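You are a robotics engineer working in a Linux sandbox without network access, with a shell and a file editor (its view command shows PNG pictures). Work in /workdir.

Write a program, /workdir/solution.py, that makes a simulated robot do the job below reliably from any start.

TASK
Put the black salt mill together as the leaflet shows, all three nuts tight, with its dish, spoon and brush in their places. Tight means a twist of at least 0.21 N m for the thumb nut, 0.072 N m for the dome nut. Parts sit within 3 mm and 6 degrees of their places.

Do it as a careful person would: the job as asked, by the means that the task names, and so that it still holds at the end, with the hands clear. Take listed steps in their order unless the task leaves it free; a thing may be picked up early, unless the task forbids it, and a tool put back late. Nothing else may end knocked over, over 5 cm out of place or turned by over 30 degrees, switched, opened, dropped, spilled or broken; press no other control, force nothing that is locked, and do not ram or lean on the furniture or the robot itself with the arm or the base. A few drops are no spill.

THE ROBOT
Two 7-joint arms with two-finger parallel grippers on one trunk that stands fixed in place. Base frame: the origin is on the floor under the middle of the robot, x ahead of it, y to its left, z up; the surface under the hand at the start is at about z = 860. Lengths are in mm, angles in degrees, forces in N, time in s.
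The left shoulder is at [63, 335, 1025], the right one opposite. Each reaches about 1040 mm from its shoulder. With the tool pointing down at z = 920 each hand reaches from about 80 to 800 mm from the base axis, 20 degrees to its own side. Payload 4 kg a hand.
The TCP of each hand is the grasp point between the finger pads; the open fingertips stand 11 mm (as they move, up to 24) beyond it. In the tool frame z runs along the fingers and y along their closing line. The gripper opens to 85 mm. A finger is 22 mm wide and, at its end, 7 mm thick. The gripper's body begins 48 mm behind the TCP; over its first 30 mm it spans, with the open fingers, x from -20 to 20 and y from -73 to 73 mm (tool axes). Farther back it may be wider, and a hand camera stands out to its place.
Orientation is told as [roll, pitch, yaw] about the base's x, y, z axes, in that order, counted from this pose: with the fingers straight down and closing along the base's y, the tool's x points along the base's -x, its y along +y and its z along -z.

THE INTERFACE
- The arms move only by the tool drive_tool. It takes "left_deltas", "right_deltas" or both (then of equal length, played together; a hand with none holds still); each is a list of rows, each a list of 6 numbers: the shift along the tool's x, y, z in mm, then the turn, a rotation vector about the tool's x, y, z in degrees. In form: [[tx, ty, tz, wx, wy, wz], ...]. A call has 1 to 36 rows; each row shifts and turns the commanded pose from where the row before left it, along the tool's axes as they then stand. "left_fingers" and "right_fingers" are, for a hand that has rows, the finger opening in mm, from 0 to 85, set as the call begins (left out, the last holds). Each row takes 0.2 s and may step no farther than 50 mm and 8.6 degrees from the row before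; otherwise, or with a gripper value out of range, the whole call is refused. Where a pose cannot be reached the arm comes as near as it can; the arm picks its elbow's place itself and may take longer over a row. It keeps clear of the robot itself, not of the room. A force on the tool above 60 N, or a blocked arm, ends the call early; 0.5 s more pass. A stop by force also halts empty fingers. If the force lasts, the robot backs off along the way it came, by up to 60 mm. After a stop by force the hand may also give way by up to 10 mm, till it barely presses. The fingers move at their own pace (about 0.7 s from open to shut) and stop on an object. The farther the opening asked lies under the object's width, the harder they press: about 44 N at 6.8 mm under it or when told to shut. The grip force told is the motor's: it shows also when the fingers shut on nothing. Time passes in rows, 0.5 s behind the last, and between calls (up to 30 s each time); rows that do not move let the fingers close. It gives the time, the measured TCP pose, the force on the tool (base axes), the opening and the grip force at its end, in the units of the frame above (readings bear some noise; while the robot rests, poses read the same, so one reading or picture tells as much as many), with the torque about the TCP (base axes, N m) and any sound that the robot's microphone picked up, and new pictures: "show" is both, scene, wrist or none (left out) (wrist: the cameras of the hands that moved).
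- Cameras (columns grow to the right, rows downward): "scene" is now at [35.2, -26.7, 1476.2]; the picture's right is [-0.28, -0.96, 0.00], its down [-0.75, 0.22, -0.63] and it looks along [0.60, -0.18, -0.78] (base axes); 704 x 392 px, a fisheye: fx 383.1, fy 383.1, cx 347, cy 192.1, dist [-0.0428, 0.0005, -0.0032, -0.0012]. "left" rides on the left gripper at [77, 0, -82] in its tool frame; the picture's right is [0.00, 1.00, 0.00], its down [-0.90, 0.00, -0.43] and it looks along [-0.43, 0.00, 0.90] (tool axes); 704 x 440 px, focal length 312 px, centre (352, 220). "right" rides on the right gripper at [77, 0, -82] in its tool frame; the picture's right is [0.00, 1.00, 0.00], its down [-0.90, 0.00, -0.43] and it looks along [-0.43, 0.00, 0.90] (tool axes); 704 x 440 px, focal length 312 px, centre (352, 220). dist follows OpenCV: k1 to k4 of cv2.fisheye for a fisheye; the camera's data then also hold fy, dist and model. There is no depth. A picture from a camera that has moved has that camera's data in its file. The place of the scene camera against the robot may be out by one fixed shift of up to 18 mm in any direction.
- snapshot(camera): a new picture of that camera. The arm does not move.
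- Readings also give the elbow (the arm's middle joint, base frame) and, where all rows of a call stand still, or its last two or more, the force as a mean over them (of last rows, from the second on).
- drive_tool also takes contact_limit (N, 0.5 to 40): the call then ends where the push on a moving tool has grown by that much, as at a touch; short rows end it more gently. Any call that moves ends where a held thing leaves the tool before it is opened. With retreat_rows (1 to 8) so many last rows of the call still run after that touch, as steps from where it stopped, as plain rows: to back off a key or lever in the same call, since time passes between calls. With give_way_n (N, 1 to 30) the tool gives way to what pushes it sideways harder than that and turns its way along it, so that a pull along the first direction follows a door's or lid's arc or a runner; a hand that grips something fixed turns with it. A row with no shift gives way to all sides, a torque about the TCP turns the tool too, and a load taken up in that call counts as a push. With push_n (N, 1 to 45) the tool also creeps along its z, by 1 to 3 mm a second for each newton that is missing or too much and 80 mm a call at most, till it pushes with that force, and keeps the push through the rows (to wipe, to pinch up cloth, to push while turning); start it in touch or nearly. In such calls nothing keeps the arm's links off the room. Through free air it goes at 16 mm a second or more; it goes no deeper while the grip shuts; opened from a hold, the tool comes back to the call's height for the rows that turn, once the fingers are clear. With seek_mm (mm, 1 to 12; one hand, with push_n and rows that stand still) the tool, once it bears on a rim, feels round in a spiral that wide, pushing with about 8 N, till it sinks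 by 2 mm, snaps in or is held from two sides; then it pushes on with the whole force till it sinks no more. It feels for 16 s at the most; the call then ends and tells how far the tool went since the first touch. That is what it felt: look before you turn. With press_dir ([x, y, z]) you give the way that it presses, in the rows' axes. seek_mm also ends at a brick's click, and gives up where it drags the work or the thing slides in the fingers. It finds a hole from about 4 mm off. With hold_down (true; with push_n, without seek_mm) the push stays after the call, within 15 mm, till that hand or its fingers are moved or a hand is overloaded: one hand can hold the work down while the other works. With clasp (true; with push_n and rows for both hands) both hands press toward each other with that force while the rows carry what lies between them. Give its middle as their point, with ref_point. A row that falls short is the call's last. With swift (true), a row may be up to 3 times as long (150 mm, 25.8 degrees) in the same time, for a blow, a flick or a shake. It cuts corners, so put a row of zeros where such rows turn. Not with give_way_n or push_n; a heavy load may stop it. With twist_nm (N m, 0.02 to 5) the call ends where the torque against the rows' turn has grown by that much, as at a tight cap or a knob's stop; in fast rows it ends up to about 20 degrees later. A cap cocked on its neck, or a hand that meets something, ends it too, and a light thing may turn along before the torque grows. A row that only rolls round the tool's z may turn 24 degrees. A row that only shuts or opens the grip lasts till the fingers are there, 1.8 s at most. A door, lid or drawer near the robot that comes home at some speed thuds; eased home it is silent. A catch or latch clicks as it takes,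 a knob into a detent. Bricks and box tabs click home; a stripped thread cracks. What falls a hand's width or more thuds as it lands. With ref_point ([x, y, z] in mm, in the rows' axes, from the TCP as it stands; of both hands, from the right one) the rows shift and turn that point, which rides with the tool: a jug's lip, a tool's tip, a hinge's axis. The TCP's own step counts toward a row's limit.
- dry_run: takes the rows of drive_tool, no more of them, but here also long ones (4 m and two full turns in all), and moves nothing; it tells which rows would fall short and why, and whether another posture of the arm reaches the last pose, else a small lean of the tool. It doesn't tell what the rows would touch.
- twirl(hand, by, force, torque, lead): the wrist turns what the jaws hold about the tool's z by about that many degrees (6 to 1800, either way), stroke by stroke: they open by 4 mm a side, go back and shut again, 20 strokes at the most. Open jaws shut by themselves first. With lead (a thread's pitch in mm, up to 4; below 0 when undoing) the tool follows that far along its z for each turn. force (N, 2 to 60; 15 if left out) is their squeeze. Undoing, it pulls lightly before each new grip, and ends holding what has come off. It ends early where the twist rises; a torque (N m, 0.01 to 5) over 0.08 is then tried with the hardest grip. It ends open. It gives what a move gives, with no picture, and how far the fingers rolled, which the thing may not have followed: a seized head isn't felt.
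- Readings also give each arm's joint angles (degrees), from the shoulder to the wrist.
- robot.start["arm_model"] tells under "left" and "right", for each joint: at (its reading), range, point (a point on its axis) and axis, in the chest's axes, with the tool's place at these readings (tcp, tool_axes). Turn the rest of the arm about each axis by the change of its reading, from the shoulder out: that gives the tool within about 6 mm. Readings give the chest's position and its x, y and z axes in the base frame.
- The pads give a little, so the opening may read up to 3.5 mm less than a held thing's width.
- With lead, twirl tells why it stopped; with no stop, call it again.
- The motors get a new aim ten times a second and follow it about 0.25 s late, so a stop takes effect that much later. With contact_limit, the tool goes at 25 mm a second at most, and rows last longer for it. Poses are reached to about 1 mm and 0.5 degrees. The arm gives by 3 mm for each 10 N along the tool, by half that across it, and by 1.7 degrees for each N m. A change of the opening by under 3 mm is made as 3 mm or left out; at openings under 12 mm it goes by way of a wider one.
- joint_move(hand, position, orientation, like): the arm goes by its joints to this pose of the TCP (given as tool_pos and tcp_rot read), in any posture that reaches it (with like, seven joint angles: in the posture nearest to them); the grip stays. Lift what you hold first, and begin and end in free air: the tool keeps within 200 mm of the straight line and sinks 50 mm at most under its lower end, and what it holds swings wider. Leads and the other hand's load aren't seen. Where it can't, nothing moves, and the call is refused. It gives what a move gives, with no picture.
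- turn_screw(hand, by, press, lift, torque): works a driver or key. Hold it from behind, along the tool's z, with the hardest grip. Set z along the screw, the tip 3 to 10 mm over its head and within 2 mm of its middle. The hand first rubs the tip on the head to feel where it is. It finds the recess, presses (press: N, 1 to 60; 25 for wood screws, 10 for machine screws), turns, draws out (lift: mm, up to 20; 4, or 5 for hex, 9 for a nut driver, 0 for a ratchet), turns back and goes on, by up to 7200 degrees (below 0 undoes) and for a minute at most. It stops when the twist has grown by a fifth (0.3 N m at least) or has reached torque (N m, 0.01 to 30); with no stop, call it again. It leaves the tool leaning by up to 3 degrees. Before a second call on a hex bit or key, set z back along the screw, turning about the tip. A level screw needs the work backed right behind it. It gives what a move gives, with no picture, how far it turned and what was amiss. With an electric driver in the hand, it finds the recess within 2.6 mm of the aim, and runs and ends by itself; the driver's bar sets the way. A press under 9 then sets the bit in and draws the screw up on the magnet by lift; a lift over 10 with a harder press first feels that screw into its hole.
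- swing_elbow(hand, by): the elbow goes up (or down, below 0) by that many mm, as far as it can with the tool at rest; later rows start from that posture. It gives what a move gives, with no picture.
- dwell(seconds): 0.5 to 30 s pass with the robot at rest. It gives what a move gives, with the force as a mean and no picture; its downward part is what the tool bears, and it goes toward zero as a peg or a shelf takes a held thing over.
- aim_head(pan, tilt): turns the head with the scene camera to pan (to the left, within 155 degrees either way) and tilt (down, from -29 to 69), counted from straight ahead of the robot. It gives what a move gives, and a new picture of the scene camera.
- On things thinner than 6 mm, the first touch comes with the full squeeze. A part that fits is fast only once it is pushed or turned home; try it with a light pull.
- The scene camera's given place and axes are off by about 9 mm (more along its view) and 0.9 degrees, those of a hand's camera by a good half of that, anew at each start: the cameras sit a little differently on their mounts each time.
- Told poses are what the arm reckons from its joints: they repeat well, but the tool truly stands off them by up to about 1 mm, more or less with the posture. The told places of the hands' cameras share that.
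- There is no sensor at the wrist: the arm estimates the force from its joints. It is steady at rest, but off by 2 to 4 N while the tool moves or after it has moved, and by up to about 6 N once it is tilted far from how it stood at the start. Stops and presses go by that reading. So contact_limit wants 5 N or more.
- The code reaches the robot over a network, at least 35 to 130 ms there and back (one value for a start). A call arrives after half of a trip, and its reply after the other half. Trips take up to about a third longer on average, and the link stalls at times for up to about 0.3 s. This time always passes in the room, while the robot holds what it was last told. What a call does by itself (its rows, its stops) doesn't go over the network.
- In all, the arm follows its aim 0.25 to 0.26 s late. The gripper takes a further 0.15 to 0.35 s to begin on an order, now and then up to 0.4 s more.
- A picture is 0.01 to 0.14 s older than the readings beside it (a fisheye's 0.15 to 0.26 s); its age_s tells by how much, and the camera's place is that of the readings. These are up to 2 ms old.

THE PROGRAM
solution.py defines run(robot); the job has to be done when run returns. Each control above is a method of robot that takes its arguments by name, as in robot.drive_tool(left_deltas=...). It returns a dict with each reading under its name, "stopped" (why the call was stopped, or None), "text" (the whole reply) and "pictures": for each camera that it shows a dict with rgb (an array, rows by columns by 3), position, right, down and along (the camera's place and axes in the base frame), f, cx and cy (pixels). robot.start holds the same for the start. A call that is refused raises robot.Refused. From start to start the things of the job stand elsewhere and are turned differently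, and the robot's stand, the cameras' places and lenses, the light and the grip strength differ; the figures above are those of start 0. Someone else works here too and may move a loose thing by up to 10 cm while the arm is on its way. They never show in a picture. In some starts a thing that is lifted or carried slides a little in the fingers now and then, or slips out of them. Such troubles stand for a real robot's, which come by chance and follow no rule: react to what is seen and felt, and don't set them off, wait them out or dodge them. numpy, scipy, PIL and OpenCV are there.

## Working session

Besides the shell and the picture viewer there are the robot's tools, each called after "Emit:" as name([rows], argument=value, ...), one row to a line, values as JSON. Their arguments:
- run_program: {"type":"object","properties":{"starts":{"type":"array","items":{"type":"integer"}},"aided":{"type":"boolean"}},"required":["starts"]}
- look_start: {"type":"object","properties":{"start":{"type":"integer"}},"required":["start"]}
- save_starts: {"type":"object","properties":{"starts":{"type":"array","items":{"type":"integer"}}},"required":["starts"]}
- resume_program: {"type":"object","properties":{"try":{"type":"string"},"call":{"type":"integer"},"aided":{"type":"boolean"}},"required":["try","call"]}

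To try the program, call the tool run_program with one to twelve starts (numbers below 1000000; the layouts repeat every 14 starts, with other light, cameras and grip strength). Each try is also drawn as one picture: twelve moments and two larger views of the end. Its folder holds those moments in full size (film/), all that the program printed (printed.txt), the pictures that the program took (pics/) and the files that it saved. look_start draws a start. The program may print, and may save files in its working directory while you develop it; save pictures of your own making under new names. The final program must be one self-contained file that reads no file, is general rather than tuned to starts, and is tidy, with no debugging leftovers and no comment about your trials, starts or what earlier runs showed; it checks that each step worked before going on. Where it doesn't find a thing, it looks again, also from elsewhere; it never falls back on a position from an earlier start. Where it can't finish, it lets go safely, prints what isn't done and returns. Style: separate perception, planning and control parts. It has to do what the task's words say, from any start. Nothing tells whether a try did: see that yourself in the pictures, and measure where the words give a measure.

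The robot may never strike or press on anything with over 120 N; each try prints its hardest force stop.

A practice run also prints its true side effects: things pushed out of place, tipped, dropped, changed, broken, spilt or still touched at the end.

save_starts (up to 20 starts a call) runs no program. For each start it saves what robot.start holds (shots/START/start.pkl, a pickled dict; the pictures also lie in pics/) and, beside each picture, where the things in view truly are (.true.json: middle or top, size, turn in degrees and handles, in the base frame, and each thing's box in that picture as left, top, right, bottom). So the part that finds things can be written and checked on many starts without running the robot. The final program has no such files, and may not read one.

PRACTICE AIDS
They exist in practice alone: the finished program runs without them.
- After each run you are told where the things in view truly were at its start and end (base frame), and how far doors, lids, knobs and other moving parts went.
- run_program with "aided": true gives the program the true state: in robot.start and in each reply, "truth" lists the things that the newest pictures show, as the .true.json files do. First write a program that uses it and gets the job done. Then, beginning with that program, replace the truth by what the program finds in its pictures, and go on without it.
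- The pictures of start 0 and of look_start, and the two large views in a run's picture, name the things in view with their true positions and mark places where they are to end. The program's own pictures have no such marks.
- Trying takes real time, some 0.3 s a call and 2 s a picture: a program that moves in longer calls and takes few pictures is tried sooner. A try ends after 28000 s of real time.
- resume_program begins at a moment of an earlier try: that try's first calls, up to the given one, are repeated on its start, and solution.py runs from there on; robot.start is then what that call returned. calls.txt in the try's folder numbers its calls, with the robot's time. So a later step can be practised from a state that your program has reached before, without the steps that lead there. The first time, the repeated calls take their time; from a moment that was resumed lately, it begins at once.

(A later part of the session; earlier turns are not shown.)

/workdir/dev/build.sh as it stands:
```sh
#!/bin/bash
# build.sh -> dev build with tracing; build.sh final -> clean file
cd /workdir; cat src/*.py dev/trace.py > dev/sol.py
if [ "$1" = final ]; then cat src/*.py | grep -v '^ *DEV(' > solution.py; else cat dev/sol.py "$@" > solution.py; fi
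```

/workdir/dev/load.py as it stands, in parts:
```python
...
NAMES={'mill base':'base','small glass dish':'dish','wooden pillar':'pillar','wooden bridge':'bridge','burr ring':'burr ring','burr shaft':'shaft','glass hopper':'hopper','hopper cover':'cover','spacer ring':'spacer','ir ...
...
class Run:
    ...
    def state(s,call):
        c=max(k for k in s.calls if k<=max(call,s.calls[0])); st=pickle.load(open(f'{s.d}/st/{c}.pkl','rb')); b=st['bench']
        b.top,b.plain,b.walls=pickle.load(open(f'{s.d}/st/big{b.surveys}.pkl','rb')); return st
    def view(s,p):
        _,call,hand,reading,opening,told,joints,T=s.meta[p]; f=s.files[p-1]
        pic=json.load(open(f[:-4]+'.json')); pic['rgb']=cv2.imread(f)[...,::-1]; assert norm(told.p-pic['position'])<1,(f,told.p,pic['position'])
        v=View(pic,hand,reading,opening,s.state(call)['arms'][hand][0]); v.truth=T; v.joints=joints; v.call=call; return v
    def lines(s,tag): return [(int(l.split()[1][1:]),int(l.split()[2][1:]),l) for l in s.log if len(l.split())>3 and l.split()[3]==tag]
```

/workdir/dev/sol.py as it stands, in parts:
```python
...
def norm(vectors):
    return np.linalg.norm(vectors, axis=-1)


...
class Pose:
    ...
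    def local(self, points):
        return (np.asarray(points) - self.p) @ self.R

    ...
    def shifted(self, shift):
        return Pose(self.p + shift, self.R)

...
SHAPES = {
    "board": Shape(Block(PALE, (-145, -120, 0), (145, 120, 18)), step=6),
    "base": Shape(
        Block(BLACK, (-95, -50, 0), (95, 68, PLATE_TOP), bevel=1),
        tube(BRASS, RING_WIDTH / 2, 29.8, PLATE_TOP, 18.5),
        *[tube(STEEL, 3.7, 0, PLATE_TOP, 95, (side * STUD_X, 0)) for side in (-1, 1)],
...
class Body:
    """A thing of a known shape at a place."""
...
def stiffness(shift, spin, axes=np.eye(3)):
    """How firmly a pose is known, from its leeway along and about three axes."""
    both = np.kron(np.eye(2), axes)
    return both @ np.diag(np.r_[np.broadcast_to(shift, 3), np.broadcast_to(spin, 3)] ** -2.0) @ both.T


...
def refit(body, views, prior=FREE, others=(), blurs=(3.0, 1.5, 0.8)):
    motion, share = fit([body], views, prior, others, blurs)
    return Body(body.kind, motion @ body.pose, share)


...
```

```bash
cd /workdir && cat src/70_job.py; cat dev/trace.py
```

```text
# =============================================================================
# The job
# =============================================================================

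class Job:
    """Builds the mill step by step. One hand works at a time, while the other waits aside."""

    TRIES = 3

    def __init__(self, robot):
        link = Link(robot)
        self.arms = {hand: Arm(link, hand) for hand in SIDE}
        self.reaches = [arm.reach for arm in self.arms.values()]
        self.bench = Bench()
        self.tight = set()

    def run(self):
        if not self.bench.base:
            self.insist(self.survey)
        if not self.bench.mounted:
            self.insist(self.clear_around_base)
            self.insist(self.draw_base_near)
        for step in LEAFLET:
            if step not in self.bench.mounted:
                self.insist(self.mount, step)
            if step.thread and step not in self.tight:
                self.insist(self.tighten, step)
            if step.kind == "dome nut":
                self.insist(self.point_crank, -90, 50)
        self.insist(self.point_crank, 0, 4)

    def insist(self, action, *arguments):
        """Repeats an action until it has gone as planned."""
        for _ in range(self.TRIES):
            try:
                self.empty_hands()
                return action(*arguments)
            except Mishap as mishap:
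                print(f"Trying again: {mishap}.")
                DEV(self, "MISHAP", mishap)
        raise Mishap("too many tries")

    # ---- getting about

    def use(self, hand):
        """The arm of that hand, with the other one out of its way."""
        for arm in self.arms.values():
            if arm.hand != hand:
                self.park(arm)
        return self.arms[hand]

    def nearest_hand(self, point):
        return min(self.reaches, key=lambda reach: norm(point - reach.shoulder)).hand

    def park(self, arm):
        pose = parking_pose(arm.side, Bench.NOMINAL_HEIGHT)
        if norm(arm.pose.p - pose.p) > 40:
            self.travel(arm, pose)

    def travel(self, arm, goal, opening=None):
        """Goes up, over everything, and ends above the goal."""
        outline = np.vstack([gripper(width).cloud for width in {arm.opening, opening or arm.opening}])
        outline = arm.load.grasp.outline if arm.load else outline
        room = Room(self.bench)
        for last_try in (False, True):
            path = room.route(arm.reach, arm.aim, goal, outline, arm.twist, low=bool(arm.load))
            if path and arm.can_follow(thinned(path, 30)):
                break
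            DEV(self, "NO ROUTE", arm.hand, bool(path), goal.p, arm.told("joint angles"), arm.link.state["text"][:300])
            if last_try:
                raise Mishap(f"the {arm.hand} hand finds no way there")
            self.back_out(arm)
        arm.glide(path[0], step=15)
        arm.glide(*thinned(path, len(path.p) // 2 + 1)[1:], fingers=opening)

    def back_out(self, arm):
        """Rises as the reach allows and goes to wait in an easy posture."""
        risen = arm.aim
        while risen.p[2] < self.bench.table + 290:
            risen = risen.shifted(40 * Z)
            risen = arm.reach.eased(risen, risen.p)
            arm.move(risen)
        arm.relax(parking_pose(arm.side, Bench.NOMINAL_HEIGHT))

    def can_follow(self, hand, poses):
        arm = self.use(hand)
        return arm.can_follow(thinned(arm.reach.sweep(arm.aim, poses[0], twist=arm.twist), 12)[1:] + poses[1:])

    # ---- looking

    def survey(self):
        """Looks over the whole table, each time from somewhat different places."""
        views, offset = [], (0, 30, -30)[self.bench.surveys % 3]
        for hand in SIDE:
            arm = self.use(hand)
            for pose in survey_poses(arm.side, self.bench.table, offset):
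                self.travel(arm, arm.reach.eased(pose, pose.p), 85)
                views.append(arm.look())
        self.bench.survey(views)
        DEV(self, "SURVEY", self.bench.table, self.bench.missing, bodies=self.bench.beside())
        if not self.bench.base:
            raise Mishap("the base is not to be seen")

    def inspect(self, target, hand=None, twists=(-100, 0, 100)):
        """Close views of a place from several sides."""
        arm, room, views = self.use(hand or self.nearest_hand(target)), Room(self.bench), []
        for twist in sorted(twists, reverse=bool(arm.twist > 0)):
            self.travel(arm, room.viewpoint(arm.reach, target, twist), 85)
            views.append(arm.look())
        return views

    def locate(self, kind, near=None):
        """A loose part of this kind, just seen from close by."""
        for searched in (False, True):
            known = [body for body in self.bench.loose if body.kind == kind]
            for body in sorted(known, key=lambda body: not body.upright if near is None else norm(body.middle - near)):
                found = self.bench.recognise(body, self.inspect(body.middle))
                DEV(self, "LOCATE", kind, bodies=[body] + ([found] if found else []))
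                if found:
                    return found
                break
            if searched:
                raise Mishap(f"the {kind} is not to be seen")
            self.survey()

    # ---- handling

    def pick(self, body, plan):
        """Takes a loose part as planned. Returns the arm that then holds it."""
        arm, tool = self.use(plan.hand), plan.pick.tool
        DEV(self, "PLAN", body.kind, plan=plan)
        standoff = 25 * way_out(tool)
        self.travel(arm, tool.shifted(standoff), plan.pick.opening)
        for _ in range(2):
            motion, share = fit([body], [arm.look()], SHIFTING, self.bench.beside(body))
            DEV(self, "  pre", motion.p, share, body.score)
            if share < 0.2:
                raise Mishap(f"the {body.kind} is no longer where it was")
            arm.creep((motion @ tool).shifted(standoff))
        body.pose = motion @ body.pose
        arm.creep(motion @ tool)
        arm.set_fingers(plan.grasp.width - 10)
        DEV(self, "  gripped", arm.opening, plan.grasp.width, arm=arm)
        if abs(arm.opening - plan.grasp.width) > 3.5:
            arm.set_fingers(plan.pick.opening)
            raise Mishap(f"the fingers did not close on the {body.kind}")
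        self.bench.loose.remove(body)
        arm.load = Load.taken(body, arm.look(), self.bench.beside())
        DEV(self, "  taken", load=arm.load, planned=plan.grasp.tool.inverse())
        arm.glide(arm.aim.shifted(25 * Z), step=5, contact_limit=25)
        return arm

    def check_load(self, arm, view):
        """Takes note if the part has slid in the fingers. Returns whether it has."""
        slid = arm.load.update(view, self.bench.mill)
        DEV(self, "  load", slid, load=arm.load)
        if slid:
            print(f"The {arm.load.kind} slid in the fingers.")
        return slid

    def release(self, arm, opening):
        """Lets go and rises. Returns the part as the fingers left it."""
        arm.move(Pose((*arm.aim.p[:2], max(arm.aim.p[2], arm.pose.p[2])), arm.aim.R))
        body, arm.load = Body(arm.load.kind, arm.pose @ arm.load.hold), None
        arm.set_fingers(opening)
        arm.move(arm.aim.shifted(20 * way_out(arm.aim)), step=6)
        return body

    def set_down(self, arm, target, stance):
        """Puts the held part on the table or a board."""
        self.travel(arm, stance.tool.shifted(15 * Z))
        self.check_load(arm, arm.look())
        tool = arm.load.tool_for(target, stance.tool)
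        arm.glide(Pose((*tool.p[:2], arm.aim.p[2]), tool.R))
        arm.feel(tool.shifted(-5 * Z))
        DEV(self, "  set down", arm.pose.p - tool.p, arm=arm)
        body = self.release(arm, stance.opening)
        self.bench.loose.insert(0, stood_up(body, self.bench.ground) or body)

    def empty_hands(self):
        """Puts down what a hand still holds."""
        for arm in self.arms.values():
            if arm.load:
                held = Body(arm.load.kind, arm.pose @ arm.load.hold)
                stance = Planner(self.bench, held, [arm.reach], self.can_follow).anywhere(arm.load.grasp)
                if not stance:
                    raise Mishap(f"there is no place to put the {held.kind}")
                self.set_down(arm, stance.tool @ arm.load.hold, stance)

    def move_aside(self, body):
        """Puts a part on a free spot, upright if it can. Returns it as it is then seen."""
        plan = Planner(self.bench, body, self.reaches, self.can_follow).aside()
        if not plan:
            raise Mishap(f"the {body.kind} cannot be taken as it lies")
        self.set_down(self.pick(body, plan), plan.target, plan.place)
        return self.locate(body.kind, plan.target.p)

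    def clear_around_base(self):
        """Tipped parts next to the base are stood up elsewhere while there is still room around them."""
        for body in list(self.bench.loose):
            if not body.upright and body.kind not in UTENSILS and norm(body.middle - self.bench.base.pose.p) < 170:
                self.move_aside(self.locate(body.kind, body.middle))

    def draw_base_near(self):
        """Draws the base by its brass ring to where all three nuts can be turned from above."""
        self.look_at_mill(self.bench.base.pose.p)
        shift = base_shift(self.bench, self.reaches)
        DEV(self, "SHIFT", shift)
        if shift is not None:
            middle = self.bench.base.pose((0, 0, PLATE_TOP))
            arm = self.use(self.nearest_hand(middle))
            tool = min((Pose(middle + (fingertip(RING_WIDTH) + 1.2) * Z, facing(heading(shift) + side * 90))
                        for side in (-1, 1)), key=arm.reach.strain)
            self.travel(arm, arm.reach.eased(tool.shifted(90 * Z), tool.p + 70 * Z), RING_WIDTH + 7)
            arm.creep(tool)
            arm.set_fingers(RING_WIDTH - 4)
            DEV(self, "  ring", arm=arm)
            arm.move(tool.shifted(shift), step=4, contact_limit=35)
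            self.bench.move_mill(Pose((arm.pose.p - tool.p) * (1, 1, 0)))
            DEV(self, "  drawn", arm=arm)
            arm.set_fingers(RING_WIDTH + 10)
            arm.move(arm.aim.shifted(20 * Z), step=6)
            self.look_at_mill(self.bench.base.pose.p)

    # ---- mounting

    def look_at_mill(self, target, hand=None, others=()):
        """Views of a place on the mill, after making sure where the mill stands."""
        views = self.inspect(target, hand, (-70, 70))
        share = self.bench.track_mill(views, others)
        DEV(self, "  mill", share, bodies=[self.bench.base])
        if share < MILL_IN_PLACE:
            self.survey()
            raise Mishap("the mill is no longer where it was")
        return views

    def mount(self, step):
        """Brings a part to its seat."""
        body = self.locate(step.kind)
        for _ in range(5):
            plan = Planner(self.bench, body, self.reaches, self.can_follow).to_seat(self.bench.seats(step))
            if plan:
                break
            body = self.move_aside(body)
        else:
            raise Mishap(f"the {step.kind} cannot be brought to the mill")
        within = self.bench.seat(step).inverse() @ plan.target
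        arm = self.pick(body, plan)
        self.travel(arm, plan.place.tool.shifted((step.entry + 15) * Z))
        for height in (step.entry + 5, step.entry + 3):
            view = arm.look()
            self.check_load(arm, view)
            share = self.bench.track_mill([view], [Body(step.kind, view.tool @ arm.load.hold)])
            DEV(self, "  hover", share, bodies=[self.bench.base], arm=arm)
            if share < MILL_IN_PLACE:
                self.empty_hands()
                self.look_at_mill(self.bench.seat(step).p)
                raise Mishap("the mill did not show under the hand")
            tool = arm.load.tool_for(self.bench.seat(step) @ within, plan.place.tool)
            arm.glide(Pose((*tool.p[:2], arm.aim.p[2]), tool.R), step=10)
            arm.creep(tool.shifted(height * Z))
        self.insert(arm, step, tool)
        self.confirm(step, self.release(arm, plan.place.opening), arm.hand)

    def insert(self, arm, step, tool):
        """Lowers the held part into its seat, and feels for the way in where it catches."""
        def height():
            return arm.pose.p[2] - tool.p[2] - (step.thread.run if step.thread else 0)

        for radius in (2.5, 2.5, 4, None):
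            arm.feel(Pose((*arm.aim.p[:2], tool.p[2] - 4), arm.aim.R), 6)
            DEV(self, "  down", height(), arm.pose.p - tool.p, arm=arm)
            if height() < 2.5 or not radius:
                break
            arm.press_down(seek_mm=radius)
            DEV(self, "  seek", height(), arm.pose.p - tool.p, arm=arm)
            for angle in (12, -24, 42, -60, 78, -96) if step.kind == "crank" else ():
                if 2.5 < height() < 12:
                    arm.press_down(arm.aim.turned(turn(angle * Z), (arm.aim @ arm.load.hold).p))
                    DEV(self, "  wiggle", angle, height(), arm.pose.p - tool.p, arm=arm)
            if height() < 2.5:
                break
        if height() > max(step.entry / 2, 2.5):
            arm.glide(arm.aim.shifted(10 * Z), step=4)
            raise Mishap(f"the {step.kind} did not go in")

    def confirm(self, step, body, hand):
        """Makes sure by looking that a part sits in its place."""
        self.bench.loose.append(body)
        views = self.look_at_mill(body.middle, hand)
        self.bench.loose.remove(body)
        seated = self.bench.seated(step, body, views)
        DEV(self, "CONFIRM", step.kind, seated, bodies=self.bench.mill[-1:])
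        if not seated:
            raise Mishap(f"the {step.kind} does not sit in its place")

    # ---- nuts

    def reach_nut(self, step):
        """Brings open fingers around a nut from above. Returns the arm and the pose for the nut run home."""
        foot = self.bench.seat(step).p
        arm = self.arms[hand_for_nut(self.reaches, step.kind, foot).hand]
        home = over_nut(step.kind, foot, arm.reach.yaw_for(foot, 0))
        tool = home.shifted((self.bench.mounted[step].pose.p[2] - foot[2]) * Z)
        self.travel(arm, arm.reach.eased(tool.shifted(50 * Z), tool.p + 30 * Z), PINCHES[step.kind][0].width + 16)
        before = self.bench.base.pose
        if self.bench.track_mill([arm.look()]) < MILL_IN_PLACE:
            raise Mishap("the mill did not show under the hand")
        motion = self.bench.base.pose @ before.inverse()
        arm.creep(motion @ tool)
        return arm, motion @ home

    def block_crank(self, arm, turning):
        """Holds the shut fingers in the crank's way."""
        for tool in crank_stops(self.bench, arm.reach, turning)[:25]:
            outside = tool.shifted(-50 * tool.z)
            if self.can_follow(arm.hand, [outside.shifted(50 * Z), outside, tool]):
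                self.travel(arm, outside, 0)
                arm.creep(outside)
                arm.creep(tool)
                DEV(self, "  block", tool.p, tool.z, tool.x, arm=arm)
                return
        raise Mishap("no hand can hold the crank")

    def tighten(self, step):
        """Runs a nut down until it takes its torque, twice over, and sees that it is home."""
        foot = self.bench.seat(step).p
        hand = hand_for_nut(self.reaches, step.kind, foot).hand
        helpers = [arm for arm in self.arms.values() if arm.hand != hand and step.guide == "shaft"]
        for helper in helpers:
            self.block_crank(helper, over_nut(step.kind, foot, 0))
        if not helpers:
            self.use(hand)
        arm, home = self.reach_nut(step)
        stops, thread = 0, step.thread
        for _ in range(8):
            reply = arm.twirl(60 if stops else 1800, force=thread.squeeze, torque=thread.torque, lead=thread.pitch)
            DEV(self, "  twirl", arm.pose.p - home.p, reply.get("fingers rolled"), arm=arm)
            stops = stops + 1 if "rose to the torque" in str(reply["stopped"]) else 0
            arm.move(Pose((*home.p[:2], max(arm.aim.p[2], home.p[2])), swing(arm.aim.z, -Z) @ arm.aim.R))
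            if stops == 2:
                break
        self.leave_nut(arm)
        for helper in helpers:
            helper.move(helper.aim.shifted(-50 * helper.aim.z), step=8)
        views = self.look_at_mill(foot, hand) if not helpers else self.look_at_crank(hand)
        seated = self.bench.seated(step, self.bench.mounted[step], views, home=True)
        DEV(self, "TIGHT", stops, seated, bodies=[self.bench.mounted[step]])
        if stops < 2 or not seated:
            raise Mishap(f"the {step.kind} is not tight yet")
        self.tight.add(step)

    def leave_nut(self, arm):
        risen = arm.aim.shifted(40 * Z)
        arm.move(arm.reach.eased(risen, risen.p - 20 * Z), step=8)

    def look_at_crank(self, hand):
        views = self.inspect(self.bench.part("crank").pose.p, hand, (-70, 70))
        self.bench.track_crank(views)
        share = self.bench.track_mill(views)
        DEV(self, "  crank", share, bodies=[self.bench.part("crank")])
        return views

    def point_crank(self, bearing, leeway):
        """Turns the crank, by the tight dome nut, to a bearing on the mill."""
        step = next(step for step in LEAFLET if step.kind == "dome nut")
        for _ in range(4):
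            wrong = wrap(heading(self.bench.part("crank").pose.x) - heading(self.bench.base.pose.x) - bearing)
            DEV(self, "POINT", bearing, wrong)
            if abs(wrong) < leeway:
                return
            self.use(hand_for_nut(self.reaches, step.kind, self.bench.seat(step).p).hand)
            arm, _ = self.reach_nut(step)
            arm.twirl(wrong if abs(wrong) > 6 else wrong + 360, force=step.thread.squeeze)
            self.leave_nut(arm)
            self.look_at_crank(arm.hand)
        raise Mishap("the crank does not point the right way")

    def finish(self):
        """Lets go of everything, takes the hands aside and tells what is not done."""
        self.empty_hands()
        for arm in self.arms.values():
            self.park(arm)
        undone = [f"{step.kind} not mounted" for step in LEAFLET if step not in self.bench.mounted]
        undone += [f"{step.kind} not tight" for step in self.bench.mounted if step.thread and step not in self.tight]
        print("Not done: " + ", ".join(undone) + "." if undone else "The mill is put together.")


def run(robot):
    job = Job(robot)
    try:
        job.run()
    except Mishap as mishap:
        print(f"Giving up: {mishap}.")
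    job.finish()


# ---- dev tracing
import sys,pickle,time,os,traceback
NAMES={'mill base':'base','small glass dish':'dish','wooden pillar':'pillar','wooden bridge':'bridge','burr ring':'burr ring','burr shaft':'shaft','glass hopper':'hopper','hopper cover':'cover','spacer ring':'spacer','iron crank':'crank','wooden grip':'grip','salt spoon':'spoon','burr brush':'brush','thumb nut':'thumb nut','dome nut':'dome nut'}
class _T: log=None; job=None; calls=0; pics=0; views=[]; truth=[]; t0=time.time(); states={}
def _f(x):
    if isinstance(x,(float,np.floating)): return f'{x:.2f}'.rstrip('0').rstrip('.') if abs(x)<1 else f'{x:.1f}'
    if isinstance(x,(np.ndarray,list,tuple)): return '['+' '.join(_f(y) for y in x)+']'
    return str(x)
def _body(b):
    s=f'{b.kind}{_f(b.middle)} t{b.tilt:.0f}'+(f' y{heading(b.pose.x):.1f}' if b.shape.period else '')+f' s{b.score:.2f}'
    T=[t for t in _T.truth if NAMES.get(t['name'])==b.kind]
    if T:
        t=min(T,key=lambda t:norm(b.middle-t['centre'])); s+=f" (true d{_f(np.round(np.array(t['centre'])-b.middle))} t{t['tilt']}"+(f" y{t['yaw']})" if b.shape.period else ')')
    return s
def DEV(job,tag,*a,bodies=(),arm=None,plan=None,load=None,planned=None):
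    if not _T.log: return
    job=_T.job; st=job.arms['left'].link.state if job else {'clock':0}
    out=[f"{st['clock']:.0f} c{_T.calls} p{_T.pics}",tag,*map(_f,a),*(['\n      '*(tag=='SURVEY')+_body(b) for b in bodies])]
    if arm: out.append(f"| off{_f(arm.pose.p-arm.aim.p)} F{_f(arm.told('wrist_force'))} w{arm.opening} {(st.get('stopped') or '')[:28]}")
    if plan:
        r=job.arms[plan.hand].reach
        f=lambda s:f"{_f(s.tool.p.round().astype(int))} l{angle_between(s.tool.z,-Z)*np.sign(s.tool.x[2]):.0f} w{_f(r.wrist(s.tool).round().astype(int))} o{s.opening-plan.grasp.width:.0f} c{s.cost:.1f}"
        out.append(f"{plan.hand} w{plan.grasp.width} g{plan.grasp.cost:.1f} | {f(plan.pick)} | {f(plan.place)} ->tilt{angle_between(plan.target.z,Z):.0f}")
    if planned:
        m=SHAPES[load.kind].middle
        out.append(f"hold-plan{_f(load.hold(m)-planned(m))} {_f(turn_vector(swing(planned.z,load.hold.z)))} seen-hold{_f(load.seen(m)-load.hold(m))} {_f(turn_vector(load.seen.R@load.hold.R.T)[1])}")
    if tag=='  load' and not a[0]: return
    print(*out,file=_T.log,flush=True)
    if job and tag[0]!=' ' or tag in('  taken','  hover'):
        _T.states[_T.calls]=pickle.dumps((job.bench,{h:(x.lens,x.load,x._aim) for h,x in job.arms.items()},job.tight)) if False else None
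        os.makedirs('st',exist_ok=True)
        b=job.bench; big=(b.top,b.plain,b.walls)
        if tag=='SURVEY' or not os.path.exists(f'st/big{b.surveys}.pkl'): pickle.dump(big,open(f'st/big{b.surveys}.pkl','wb'))
        b.top=b.plain=b.walls=None
        pickle.dump(dict(bench=b,arms={h:(x.lens,x.load,x._aim) for h,x in job.arms.items()},job={k:v for k,v in vars(job).items() if k not in('arms','reaches','bench')},plan=plan,bodies=bodies),open(f'st/{_T.calls}.pkl','wb'))
        b.top,b.plain,b.walls=big
        pickle.dump(_T.views,open('st/views.pkl','wb'))
_call,_look,_init,_run=Link.call,Arm.look,Job.__init__,run
def _call2(self,name,**kw):
    _T.calls+=1; r=_call(self,name,**kw)
    if name=='snapshot': _T.pics+=1; _T.truth=r.get('truth',[])
    odd=[l for l in r.get('text','').split('\n') if any(w in l for w in('sound','heard','thud','crack','click'))]
    if odd: DEV(None,'  SOUND',odd)
    if name=='dry_run' and 'every row' not in r['text']: DEV(None,'  dry',r['text'].replace('\n',' ')[:200])
    return r
def _look2(self):
    v=_look(self); _T.views.append((_T.pics,_T.calls,self.hand,v.reading,v.opening,v.told,self.told('joint angles'),[t for t in _T.truth if t['name'] in NAMES])); return v
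def _init2(self,robot):
    _init(self,robot); _T.job=self
    if robot.start['clock']>1:
        d,c=open('/workdir/dev/resume.txt').read().split(); s=pickle.load(open(f'/workdir/runs/{d}/st/{c}.pkl','rb'))
        b=self.bench=s['bench']; b.top,b.plain,b.walls=pickle.load(open(f'/workdir/runs/{d}/st/big{b.surveys}.pkl','rb')); vars(self).update(s['job'])
        for h,x in self.arms.items(): x.lens,x.load,x._aim=s['arms'][h]
def run(robot):
    Link.call,Arm.look,Job.__init__=_call2,_look2,_init2
    import types; m=sys.modules['sol']=types.ModuleType('sol'); vars(m).update({k:v for k,v in globals().items() if isinstance(v,type)})
    for v in list(vars(m).values()):
        if isinstance(v,type) and v.__module__==__name__: v.__module__='sol'
    _T.log=open('log.txt','w')
    try: _run(robot)
    except Exception: traceback.print_exc(file=_T.log); _T.log.flush(); raise
    finally: DEV(None,'END real',time.time()-_T.t0,time.process_time(),__import__('resource').getrusage(0).ru_maxrss//1024)
```

```bash
cd /workdir && ls runs | tail -12; for r in runs/015_*; do echo == $r; grep -E "PLAN|pre|gripped|taken|slide" $r/log.txt | grep -A6 -E "PLAN (spoon|brush)" | cut -c1-200; done; cat dev/ed.py; cat dev/load.py; cat dev/t20.py; cat dev/t13.py; cat dev/t9.py
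```

```text
009_start4
010_start4
011_start4
012_start4
013_start2
013_start4
014_start3
014_start4
014_start6
014_start9
015_start10
015_start4
== runs/015_start10
145 c120 p29 PLAN spoon left w4.3 g1.6 | [644 342 969] l5 w[78 -5 -87] o16 c0.9 | [623 5 979] l5 w[81 -1 -13] o16 c0.3 ->tilt0
156 c124 p30   pre [-0.43 0.29 -0] 0.41 0.69
157 c126 p31   pre [-0.4 0.29 -0] 0.4 0.69
161 c129 p31   gripped 4.2 4.3 | off[-0.04 -0.17 0.42] F[-0.3 -0.3 0] w4.2 
161 c130 p32   taken hold-plan[0.55 0.22 0.08] [-0.12 -0.09 -0.01] seen-hold[1.8 -0.03 -3.8] -2.1
169 c135 p33   slide [0.61 0.61 0.61 0.6 0.63] [1.5 0.06 -1.6] 0.55 0.96
175 c138 p34   slide [0.58 0.59 0.48 0.47 0.59] [2.1 0.06 -2.3] 0.59 1.2
208 c165 p39 PLAN brush left w17.6 g2.0 | [641 272 969] l20 w[59 18 51] o16 c1.3 | [683 -57 979] l20 w[66 7 15] o16 c1.3 ->tilt0
216 c169 p40   pre [-0.22 -0.07 -0] 0.35 0.67
218 c171 p41   pre [0.12 0.15 -0] 0.34 0.67
222 c174 p41   gripped 17.9 17.6 | off[0.59 0.86 0.96] F[0.4 0.2 0.3] w17.9 
222 c175 p42   taken hold-plan[-0.97 0.14 0.49] [-0.24 -0.15 -0.09] seen-hold[0.68 -0.02 -1.5] -0.8
230 c180 p43   slide [0.42 0.43 0.36 0.42 0.43] [-0.13 0.08 0.44] 0.45 0.41
235 c183 p44   slide [0.42 0.42 0.29 0.42 0.42] [0.41 0.06 -0.41] 0.26 0.32
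== runs/015_start4
152 c120 p29 PLAN spoon left w4.3 g1.6 | [593 477 969] l0 w[75 0 -100] o16 c1.0 | [581 134 979] l-0 w[76 0 -72] o16 c0.1 ->tilt0
163 c124 p30   pre [-0.42 0.22 0] 0.5 0.71
164 c126 p31   pre [-0.09 0.32 -0] 0.52 0.71
169 c129 p31   gripped 4.0 4.3 | off[-0.85 0.7 -0.52] F[2.4 1.5 -0.7] w4.0 
169 c130 p32   taken hold-plan[0.87 0.23 -0.52] [0.12 -0.03 0] seen-hold[1.3 -0.06 -2.8] -1.5
177 c135 p33   slide [0.6 0.6 0.6 0.6 0.6] [1.6 0.01 -2.2] 0.12 0.75
183 c138 p34   slide [0.58 0.52 0.5 0.51 0.58] [0.76 -0.01 -0.74] 0.69 0.83
235 c171 p39 PLAN brush left w17.6 g2.0 | [600 413 970] l-0 w[74 0 21] o16 c0.0 | [577 44 980] l-0 w[81 0 -33] o16 c0.0 ->tilt0
243 c175 p40   pre [0.06 -0.34 -0] 0.41 0.67
244 c177 p41   pre [-0.08 -0.31 -0] 0.4 0.67
249 c180 p41   gripped 18.0 17.6 | off[0.93 -0.03 0.25] F[0.9 0.6 0.8] w18.0 
249 c181 p42   taken hold-plan[-0.92 -0.11 0.43] [-0.01 -0.09 0] seen-hold[-0.03 0 0.42] 0.61
258 c186 p43   slide [0.51 0.51 0.33 0.51 0.51] [1.3 0.02 -2.4] -1.4 0.76
264 c189 p44   slide [0.51 0.47 0.4 0.46 0.5] [0.71 0 -1.3] -1.2 0.72
import glob
def path(k): return glob.glob(f'/workdir/src/{k}*')[0]
def sub(k,a,b,n=1):
    f=path(k); s=open(f).read(); assert s.count(a)==n,(f,s.count(a),a); open(f,'w').write(s.replace(a,b))
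def cut(k,a,z,b):
    """replace from marker a up to (not including) marker z"""
    f=path(k); s=open(f).read(); assert s.count(a)==1,(f,s.count(a),a); i=s.index(a); j=s.index(z,i+len(a)) if z else len(s); open(f,'w').write(s[:i]+b+s[j:])
import sys,glob,json,pickle,os,time
sys.path.insert(0,'/workdir/dev')
from sol import *
np.set_printoptions(precision=2,suppress=True,linewidth=170)
NOM=Pose((76.9,0,-81.4),turn(-25.47*Y)@turn(90*Z))
def pic_view(f,lenses,opening=85):
    p=json.load(open(f[:-4]+'.json')); p['rgb']=cv2.imread(f)[...,::-1]
    h='left' if 'left' in os.path.basename(f) else 'right'
    v=View(p,h,told_pose(p)@NOM.inverse(),opening,lenses[h]); v.name=os.path.basename(f)[:-4]; return v
def run_views(run,n=22):
    """all wrist pictures of a run, calibrated on the first n"""
    lenses={h:Lens(NOM) for h in SIDE}
    fs=[f for f in sorted(glob.glob(f'/workdir/runs/{run}/pics/*.png'),key=lambda f:int(os.path.basename(f).split('_')[0])) if '000_' not in f and 'scene' not in f]
    V=[pic_view(f,lenses) for f in fs]
    c=f'/workdir/dev/cache/{run}.pkl'; os.makedirs('/workdir/dev/cache',exist_ok=True)
    if not os.path.exists(c):
        m=match_features(V[:n]); e=calibrate(V[:n],m)
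        pickle.dump(({h:(l.offset.p,l.offset.R,l.zoom) for h,l in lenses.items()},[(v.pose.p,v.pose.R) for v in V[:n]],m,e),open(c,'wb'))
    L,P,m,e=pickle.load(open(c,'rb'))
    for h in L: lenses[h].offset=Pose(*L[h][:2]); lenses[h].zoom=L[h][2]
    for v in V: v.correct(); v.__dict__.pop('beside_hand',None)
    for v,p in zip(V,P): v.pose=Pose(*p)
    return V,m,lenses,e
SURVEYS={s:f'006_start{s}' for s in (0,1,2,3,5,6,7,8,9,10,11,12)}; SURVEYS[13]='005_start13'; SURVEYS[4]='008_start4'
def survey_views(s): return run_views(SURVEYS[s],26 if s==13 else 22)
def save(im,name='m'): cv2.imwrite(f'/workdir/dev/{name}.png',np.ascontiguousarray(im[...,::-1]) if im.ndim==3 else im)
def tile(ims,cols):
    H=max(i.shape[0] for i in ims);W=max(i.shape[1] for i in ims); out=np.zeros((-(-len(ims)//cols)*H,cols*W,3),np.uint8)
    for k,im in enumerate(ims): out[k//cols*H:k//cols*H+im.shape[0],k%cols*W:k%cols*W+im.shape[1]]=im
    return out
NAMES={'mill base':'base','small glass dish':'dish','wooden pillar':'pillar','wooden bridge':'bridge','burr ring':'burr ring','burr shaft':'shaft','glass hopper':'hopper','hopper cover':'cover','spacer ring':'spacer','iron crank':'crank','wooden grip':'grip','salt spoon':'spoon','burr brush':'brush','thumb nut':'thumb nut','dome nut':'dome nut'}
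def truth(s,every=False):
    d={}
    def add(t):
        if not any(k[0]==t['name'] and norm(np.array(k[1])-t['centre'])<6 for k in d): d[(t['name'],tuple(t['centre']))]=t
    if s in SURVEYS and s!=4:
        for r in pickle.load(open(f'/workdir/runs/{SURVEYS[s]}/data.pkl','rb')):
            for t in r['st']['truth']: add(t)
    for q in os.listdir('/workdir/shots'):
        if int(q)%14==s%14:
            for f in glob.glob(f'/workdir/shots/{q}/pics/*.true.json'):
                for t in json.load(open(f))['things']: add(t)
    return [t for t in d.values() if every or t["name"] in NAMES]
def true_body(t):
    k=NAMES[t['name']]; R=turn(t['yaw']*Z)@turn(t['tilt']*X)
    p=np.array(t['centre'])-R@SHAPES[k].middle
    if t['tilt']==0: p[2]=t['foot_top_z'][0]
    return Body(k,Pose(p,R))
def overlay(v,bodies,size=200,others=(),pad=1.3,draw=True,centre=None,rad=None,label=None):
    c=v.project(bodies[0].middle if centre is None else centre); r=pad*(rad or bodies[0].shape.radius)*v.focal/v.pose.local(bodies[0].middle if centre is None else centre)[2]; s=size/2/r
    im=cv2.warpAffine(v.rgb,np.array([[s,0,size/2-s*c[0]],[0,s,size/2-s*c[1]]]),(size,size),flags=cv2.INTER_CUBIC)
    if draw:
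        t=Trace(bodies,v,others,bodies[0].middle,1)
        for q in (t.pixels-c)*s+size/2: cv2.circle(im,(int(q[0]*8),int(q[1]*8)),5,(0,255,255),-1,cv2.LINE_AA,3)
    im=np.ascontiguousarray(im[::-1,::-1])
    if label: cv2.putText(im,label,(2,11),0,.38,(0,0,0),3); cv2.putText(im,label,(2,11),0,.38,(255,255,255),1)
    return im
def best_views(V,b,n=8):
    vs=[v for v in V if v.shows(b.middle[None])[0]]
    return sorted(vs,key=lambda v:norm(v.pose.p-b.middle))[:n]
def ground(s):
    z,B=pickle.load(open('/workdir/dev/cache/slabs.pkl','rb'))[s]; return Ground(z,[Body(k,Pose(p,R)) for k,p,R in B])
START=pickle.load(open('/workdir/shots/0/start.pkl','rb')); REACH=[Reach(START,h) for h in SIDE]
def bench(s): return pickle.load(open(f'/workdir/dev/cache/bench{s}.pkl','rb'))
def tell(p):
    if not p: return 'NONE'
    r=REACH[p.hand=='right']
    f=lambda s:f"{s.tool.p.round().astype(int).tolist()} l{angle_between(s.tool.z,-Z)*np.sign(s.tool.x[2]):.0f} w{r.wrist(s.tool).round().astype(int).tolist()} o{s.opening-p.grasp.width:.0f} c{s.cost:.1f}"
    return f"{p.hand[0]} w{p.grasp.width} g{p.grasp.cost:.1f} | {f(p.pick)} | {f(p.place)} ->tilt{angle_between(p.target.z,Z):.0f}"
class Run:
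    def __init__(s,name):
        s.d=f'/workdir/runs/{name}'; s.meta={m[0]:m for m in pickle.load(open(s.d+'/st/views.pkl','rb'))}
        s.calls=sorted(int(f[:-4]) for f in os.listdir(s.d+'/st') if f[0].isdigit()); s.log=open(s.d+'/log.txt').read().split('\n')
        s.files=[f for f in sorted(glob.glob(s.d+'/pics/*.png'),key=lambda f:int(os.path.basename(f).split('_')[0])) if '000_' not in os.path.basename(f)[:4]]
    def state(s,call):
        c=max(k for k in s.calls if k<=max(call,s.calls[0])); st=pickle.load(open(f'{s.d}/st/{c}.pkl','rb')); b=st['bench']
        b.top,b.plain,b.walls=pickle.load(open(f'{s.d}/st/big{b.surveys}.pkl','rb')); return st
    def view(s,p):
        _,call,hand,reading,opening,told,joints,T=s.meta[p]; f=s.files[p-1]
        pic=json.load(open(f[:-4]+'.json')); pic['rgb']=cv2.imread(f)[...,::-1]; assert norm(told.p-pic['position'])<1,(f,told.p,pic['position'])
        v=View(pic,hand,reading,opening,s.state(call)['arms'][hand][0]); v.truth=T; v.joints=joints; v.call=call; return v
    def lines(s,tag): return [(int(l.split()[1][1:]),int(l.split()[2][1:]),l) for l in s.log if len(l.split())>3 and l.split()[3]==tag]
from load import *
for name in sys.argv[1:]:
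    r=Run(name); print(name)
    plans=r.lines('PLAN')
    for c,p,l in r.lines('taken'):
        kind=r.state(c)['arms'][r.meta[p][2]][1].kind; out=[]
        sl={pp:ll for cc,pp,ll in r.lines('slide')}
        for q in (p,p+1,p+2):
            if q!=p and q not in sl: break
            m=r.meta[q]; T=[t for t in m[7] if NAMES[t['name']]==kind]
            if not T: out.append('-'); continue
            t=min(T,key=lambda t:norm(m[3].p-t['centre'])); loc=m[3].local(t['centre'])
            if q==p or not out or out[0]=='-': loc0=loc
            out.append(f"{(loc-loc0).round(1)} t{t['tilt']}"+(' '+sl[q].split(']',1)[1] if q in sl else ''))
            if q in sl and (norm(loc-loc0)>1.8 or float(sl[q].split()[-1])>1): out.append('!!')
        if '!!' in out: print('  ',kind,p,' | '.join(out))
from load import *
# offline planning of whole jobs
for s in map(int,sys.argv[1:]):
    B=bench(s); T0=time.time()
    for st in LEAFLET:
        for k in range(5):
            c=[b for b in B.loose if b.kind==st.kind]
            if not c: break
            b=min(c,key=lambda b:not b.upright); t0=time.time(); P=Planner(B,b,REACH,lambda *a:True)
            g=B.part(st.guide); seats=[B.seat(st)@Pose(R=turn(a*Z)) for a in range(0,360,90 if st.kind=='crank' else 360)]
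            p=P.to_seat(seats); direct=bool(p); p=p or P.aside()
            if not direct or p.cost>9 or time.time()-t0>8: print(s,st.kind,round(b.tilt),'D' if direct else 'A',f'{time.time()-t0:.0f}s',tell(p),flush=True)
            B.loose.remove(b)
            if direct or not p: break
            B.loose.insert(0,Body(b.kind,p.target))
        B.mounted[st]=Body(st.kind,B.seat(st))
    print(s,'total',round(time.time()-T0))
from load import *
def ok(c,t): return NAMES[t['name']]==c.kind and norm((c.middle-t['centre'])[:2])<9 and (abs(c.tilt-t['tilt'])<12 or c.shape.reversible and abs(180-c.tilt-t['tilt'])<12)
for s in map(int,sys.argv[1:]):
    V,m,l,e=survey_views(s); V=V[:26 if s==13 else 22]; t0=time.time()
    B=Bench(); B.survey(V); F=B.loose; T=truth(s)
    pickle.dump(B,open(f'cache/bench{s}.pkl','wb'))
    print(s,round(time.time()-t0),round(B.table,1),len(F),'missed',[(t['name'],t['centre'],t['tilt']) for t in T[1:] if t['name']!='mill base' and not any(ok(c,t) for c in F)],'extra',[(c.kind,c.middle.round().tolist(),round(c.tilt),round(float(c.score),2)) for c in F if not any(ok(c,t) for t in T)],'spoon yaw',[round(wrap(heading(c.pose.x)-t['yaw'])) for c in F for t in T if ok(c,t) and c.kind=='spoon'],flush=True)
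```

```bash
cd /workdir && export OMP_NUM_THREADS=1 OPENBLAS_NUM_THREADS=1 && cp -r src /workdir/dev/src_ctx4 && dev/build.sh && cat > dev/t25.py <<'E'
from load import *
rows=[]
for name in sys.argv[1:]:
    r=Run(name)
    sl={pp:cc for cc,pp,ll in r.lines('slide')}
    for c,p,l in r.lines('taken'):
        st=r.state(c); load=st['arms'][r.meta[p][2]][1]; kind=load.kind
        def loc(q):
            m=r.meta[q]; T=[t for t in m[7] if NAMES[t['name']]==kind]
            return m[3].local(min(T,key=lambda t:norm(m[3].p-t['centre']))['centre']) if T else np.full(3,np.nan)
        for q in (p+1,p+2):
            if q not in sl: break
            v=r.view(q); others=st['bench'].mill
            def fitted(shift,a,b,blurs=(3,1.5,.8)): return refit(Body(kind,v.tool@load.hold.shifted(shift)),[v],stiffness((a,0.1,a),(0.1,b,0.1),v.tool.R),others,blurs)
            n1=fitted(0*Z,.02,.02,(0.8,)); n2=fitted(0*Z,.1,.1,(0.8,))
            best=max((fitted(s,5,1.5) for s in (0*Z,4*Z,8*Z,-4*Z,4*X,-4*X)),key=by_score)
            m=SHAPES[kind].middle; d=lambda b:v.tool.local(b.middle)-load.hold(m)
            rows.append((best.score-n2.score,f"{name[-8:]} {kind} p{q} true{(loc(q)-loc(p)).round(1)} n1 {n1.score:.2f} n2 {n2.score:.2f} {d(n2).round(1)} best {best.score:.2f} {d(best).round(1)}"))
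print(len(rows))
for g,s in sorted(rows)[::-1][:22]: print(f'{g:.2f}',s)
E
cd dev && python t25.py 014_start3 014_start4 014_start6 014_start9 015_start10 015_start4
```

```text
149
0.41 4_start3 thumb nut p152 true[-1.   0.9  8.1] n1 0.20 n2 0.21 [-0.1 -0.  -0.1] best 0.62 [-0.5  0.   6.7]
0.40 4_start3 thumb nut p151 true[-1.5  1.   7.2] n1 0.22 n2 0.23 [-0.1 -0.  -0.1] best 0.63 [-0.2 -0.   6.4]
0.26 4_start6 pillar p55 true[-1.   0.1 -2.5] n1 0.20 n2 0.30 [-0.5 -0.  -0.4] best 0.56 [-0.1 -0.  -1.8]
0.24 4_start6 pillar p56 true[-0.8 -0.4 -2.4] n1 0.17 n2 0.31 [-0.5 -0.  -0.4] best 0.54 [-0.1 -0.  -1.9]
0.19 4_start3 thumb nut p114 true[ 0.5 -0.9 -0.4] n1 0.30 n2 0.44 [ 0.3 -0.   0.3] best 0.63 [-2.4 -0.1  4.4]
0.14 4_start3 dome nut p264 true[-0.1 -0.5 -0.2] n1 0.55 n2 0.55 [ 0.  0. -0.] best 0.70 [ 1.2  0.  -1.5]
0.13 4_start3 dome nut p265 true[-0.3 -0.1 -0.6] n1 0.60 n2 0.61 [ 0.  0. -0.] best 0.74 [ 1.1  0.  -1.4]
0.12 4_start6 shaft p33 true[ 1.1  0.2 -0.5] n1 0.37 n2 0.37 [ 0. -0.  0.] best 0.49 [-0.4 -0.1 -0.4]
0.12 4_start6 spacer p242 true[-0.1  0.3 -0.1] n1 0.41 n2 0.42 [-0.1 -0.  -0.1] best 0.54 [-0.1 -0.  -0. ]
0.11 4_start3 spacer p234 true[-0.6 -0.5 -0.6] n1 0.52 n2 0.52 [ 0.  0. -0.] best 0.63 [ 0.9  0.  -1.1]
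0.11 4_start9 thumb nut p150 true[ 0.6 -0.1 -0.6] n1 0.54 n2 0.58 [-0.1 -0.   0. ] best 0.69 [-0.7 -0.1  0.8]
0.11 4_start9 spacer p211 true[-0.6 -0.5 -0.5] n1 0.45 n2 0.46 [-0.1 -0.  -0.1] best 0.57 [-0.5 -0.   0.4]
0.11 4_start9 spacer p210 true[-0.3 -0.4 -0.6] n1 0.44 n2 0.47 [-0.1 -0.  -0.1] best 0.58 [-0.5 -0.   0.4]
0.09 _start10 spoon p33 true[ 0.  -0.6  0.1] n1 0.54 n2 0.55 [-0.1  0.1 -0. ] best 0.63 [ 2.3  0.1 -4. ]
0.09 4_start3 spacer p235 true[-0.6 -0.6 -1. ] n1 0.47 n2 0.48 [-0.  0. -0.] best 0.56 [ 0.8  0.  -1.1]
0.08 4_start6 thumb nut p129 true[-0.1  0.6 -0. ] n1 0.47 n2 0.51 [0.1 0.  0.1] best 0.59 [ 0.4  0.  -0.2]
0.07 _start10 spoon p34 true[ 0.5  0.  -0.4] n1 0.51 n2 0.51 [-0.   0.1 -0. ] best 0.58 [ 2.3  0.1 -3.8]
0.07 4_start6 shaft p211 true[-0.3  0.6 -0. ] n1 0.33 n2 0.34 [-0.1  0.2  0. ] best 0.41 [0.1 0.2 0.8]
0.07 4_start4 spacer p168 true[ 0.5  0.3 -0.7] n1 0.48 n2 0.53 [-0.1 -0.  -0.1] best 0.60 [-0.1 -0.  -0.3]
0.06 4_start6 dome nut p271 true[nan nan nan] n1 0.47 n2 0.47 [-0.  0. -0.] best 0.54 [ 1.1  0.  -1.6]
0.06 4_start6 grip p261 true[0.2 0.7 0.3] n1 0.38 n2 0.38 [ 0.  0. -0.] best 0.44 [ 1.3 -0.  -1.6]
0.06 4_start4 spacer p169 true[ 0.8 -0.2  0.1] n1 0.49 n2 0.54 [-0.1 -0.  -0.1] best 0.60 [-0.1 -0.  -0.2]
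```

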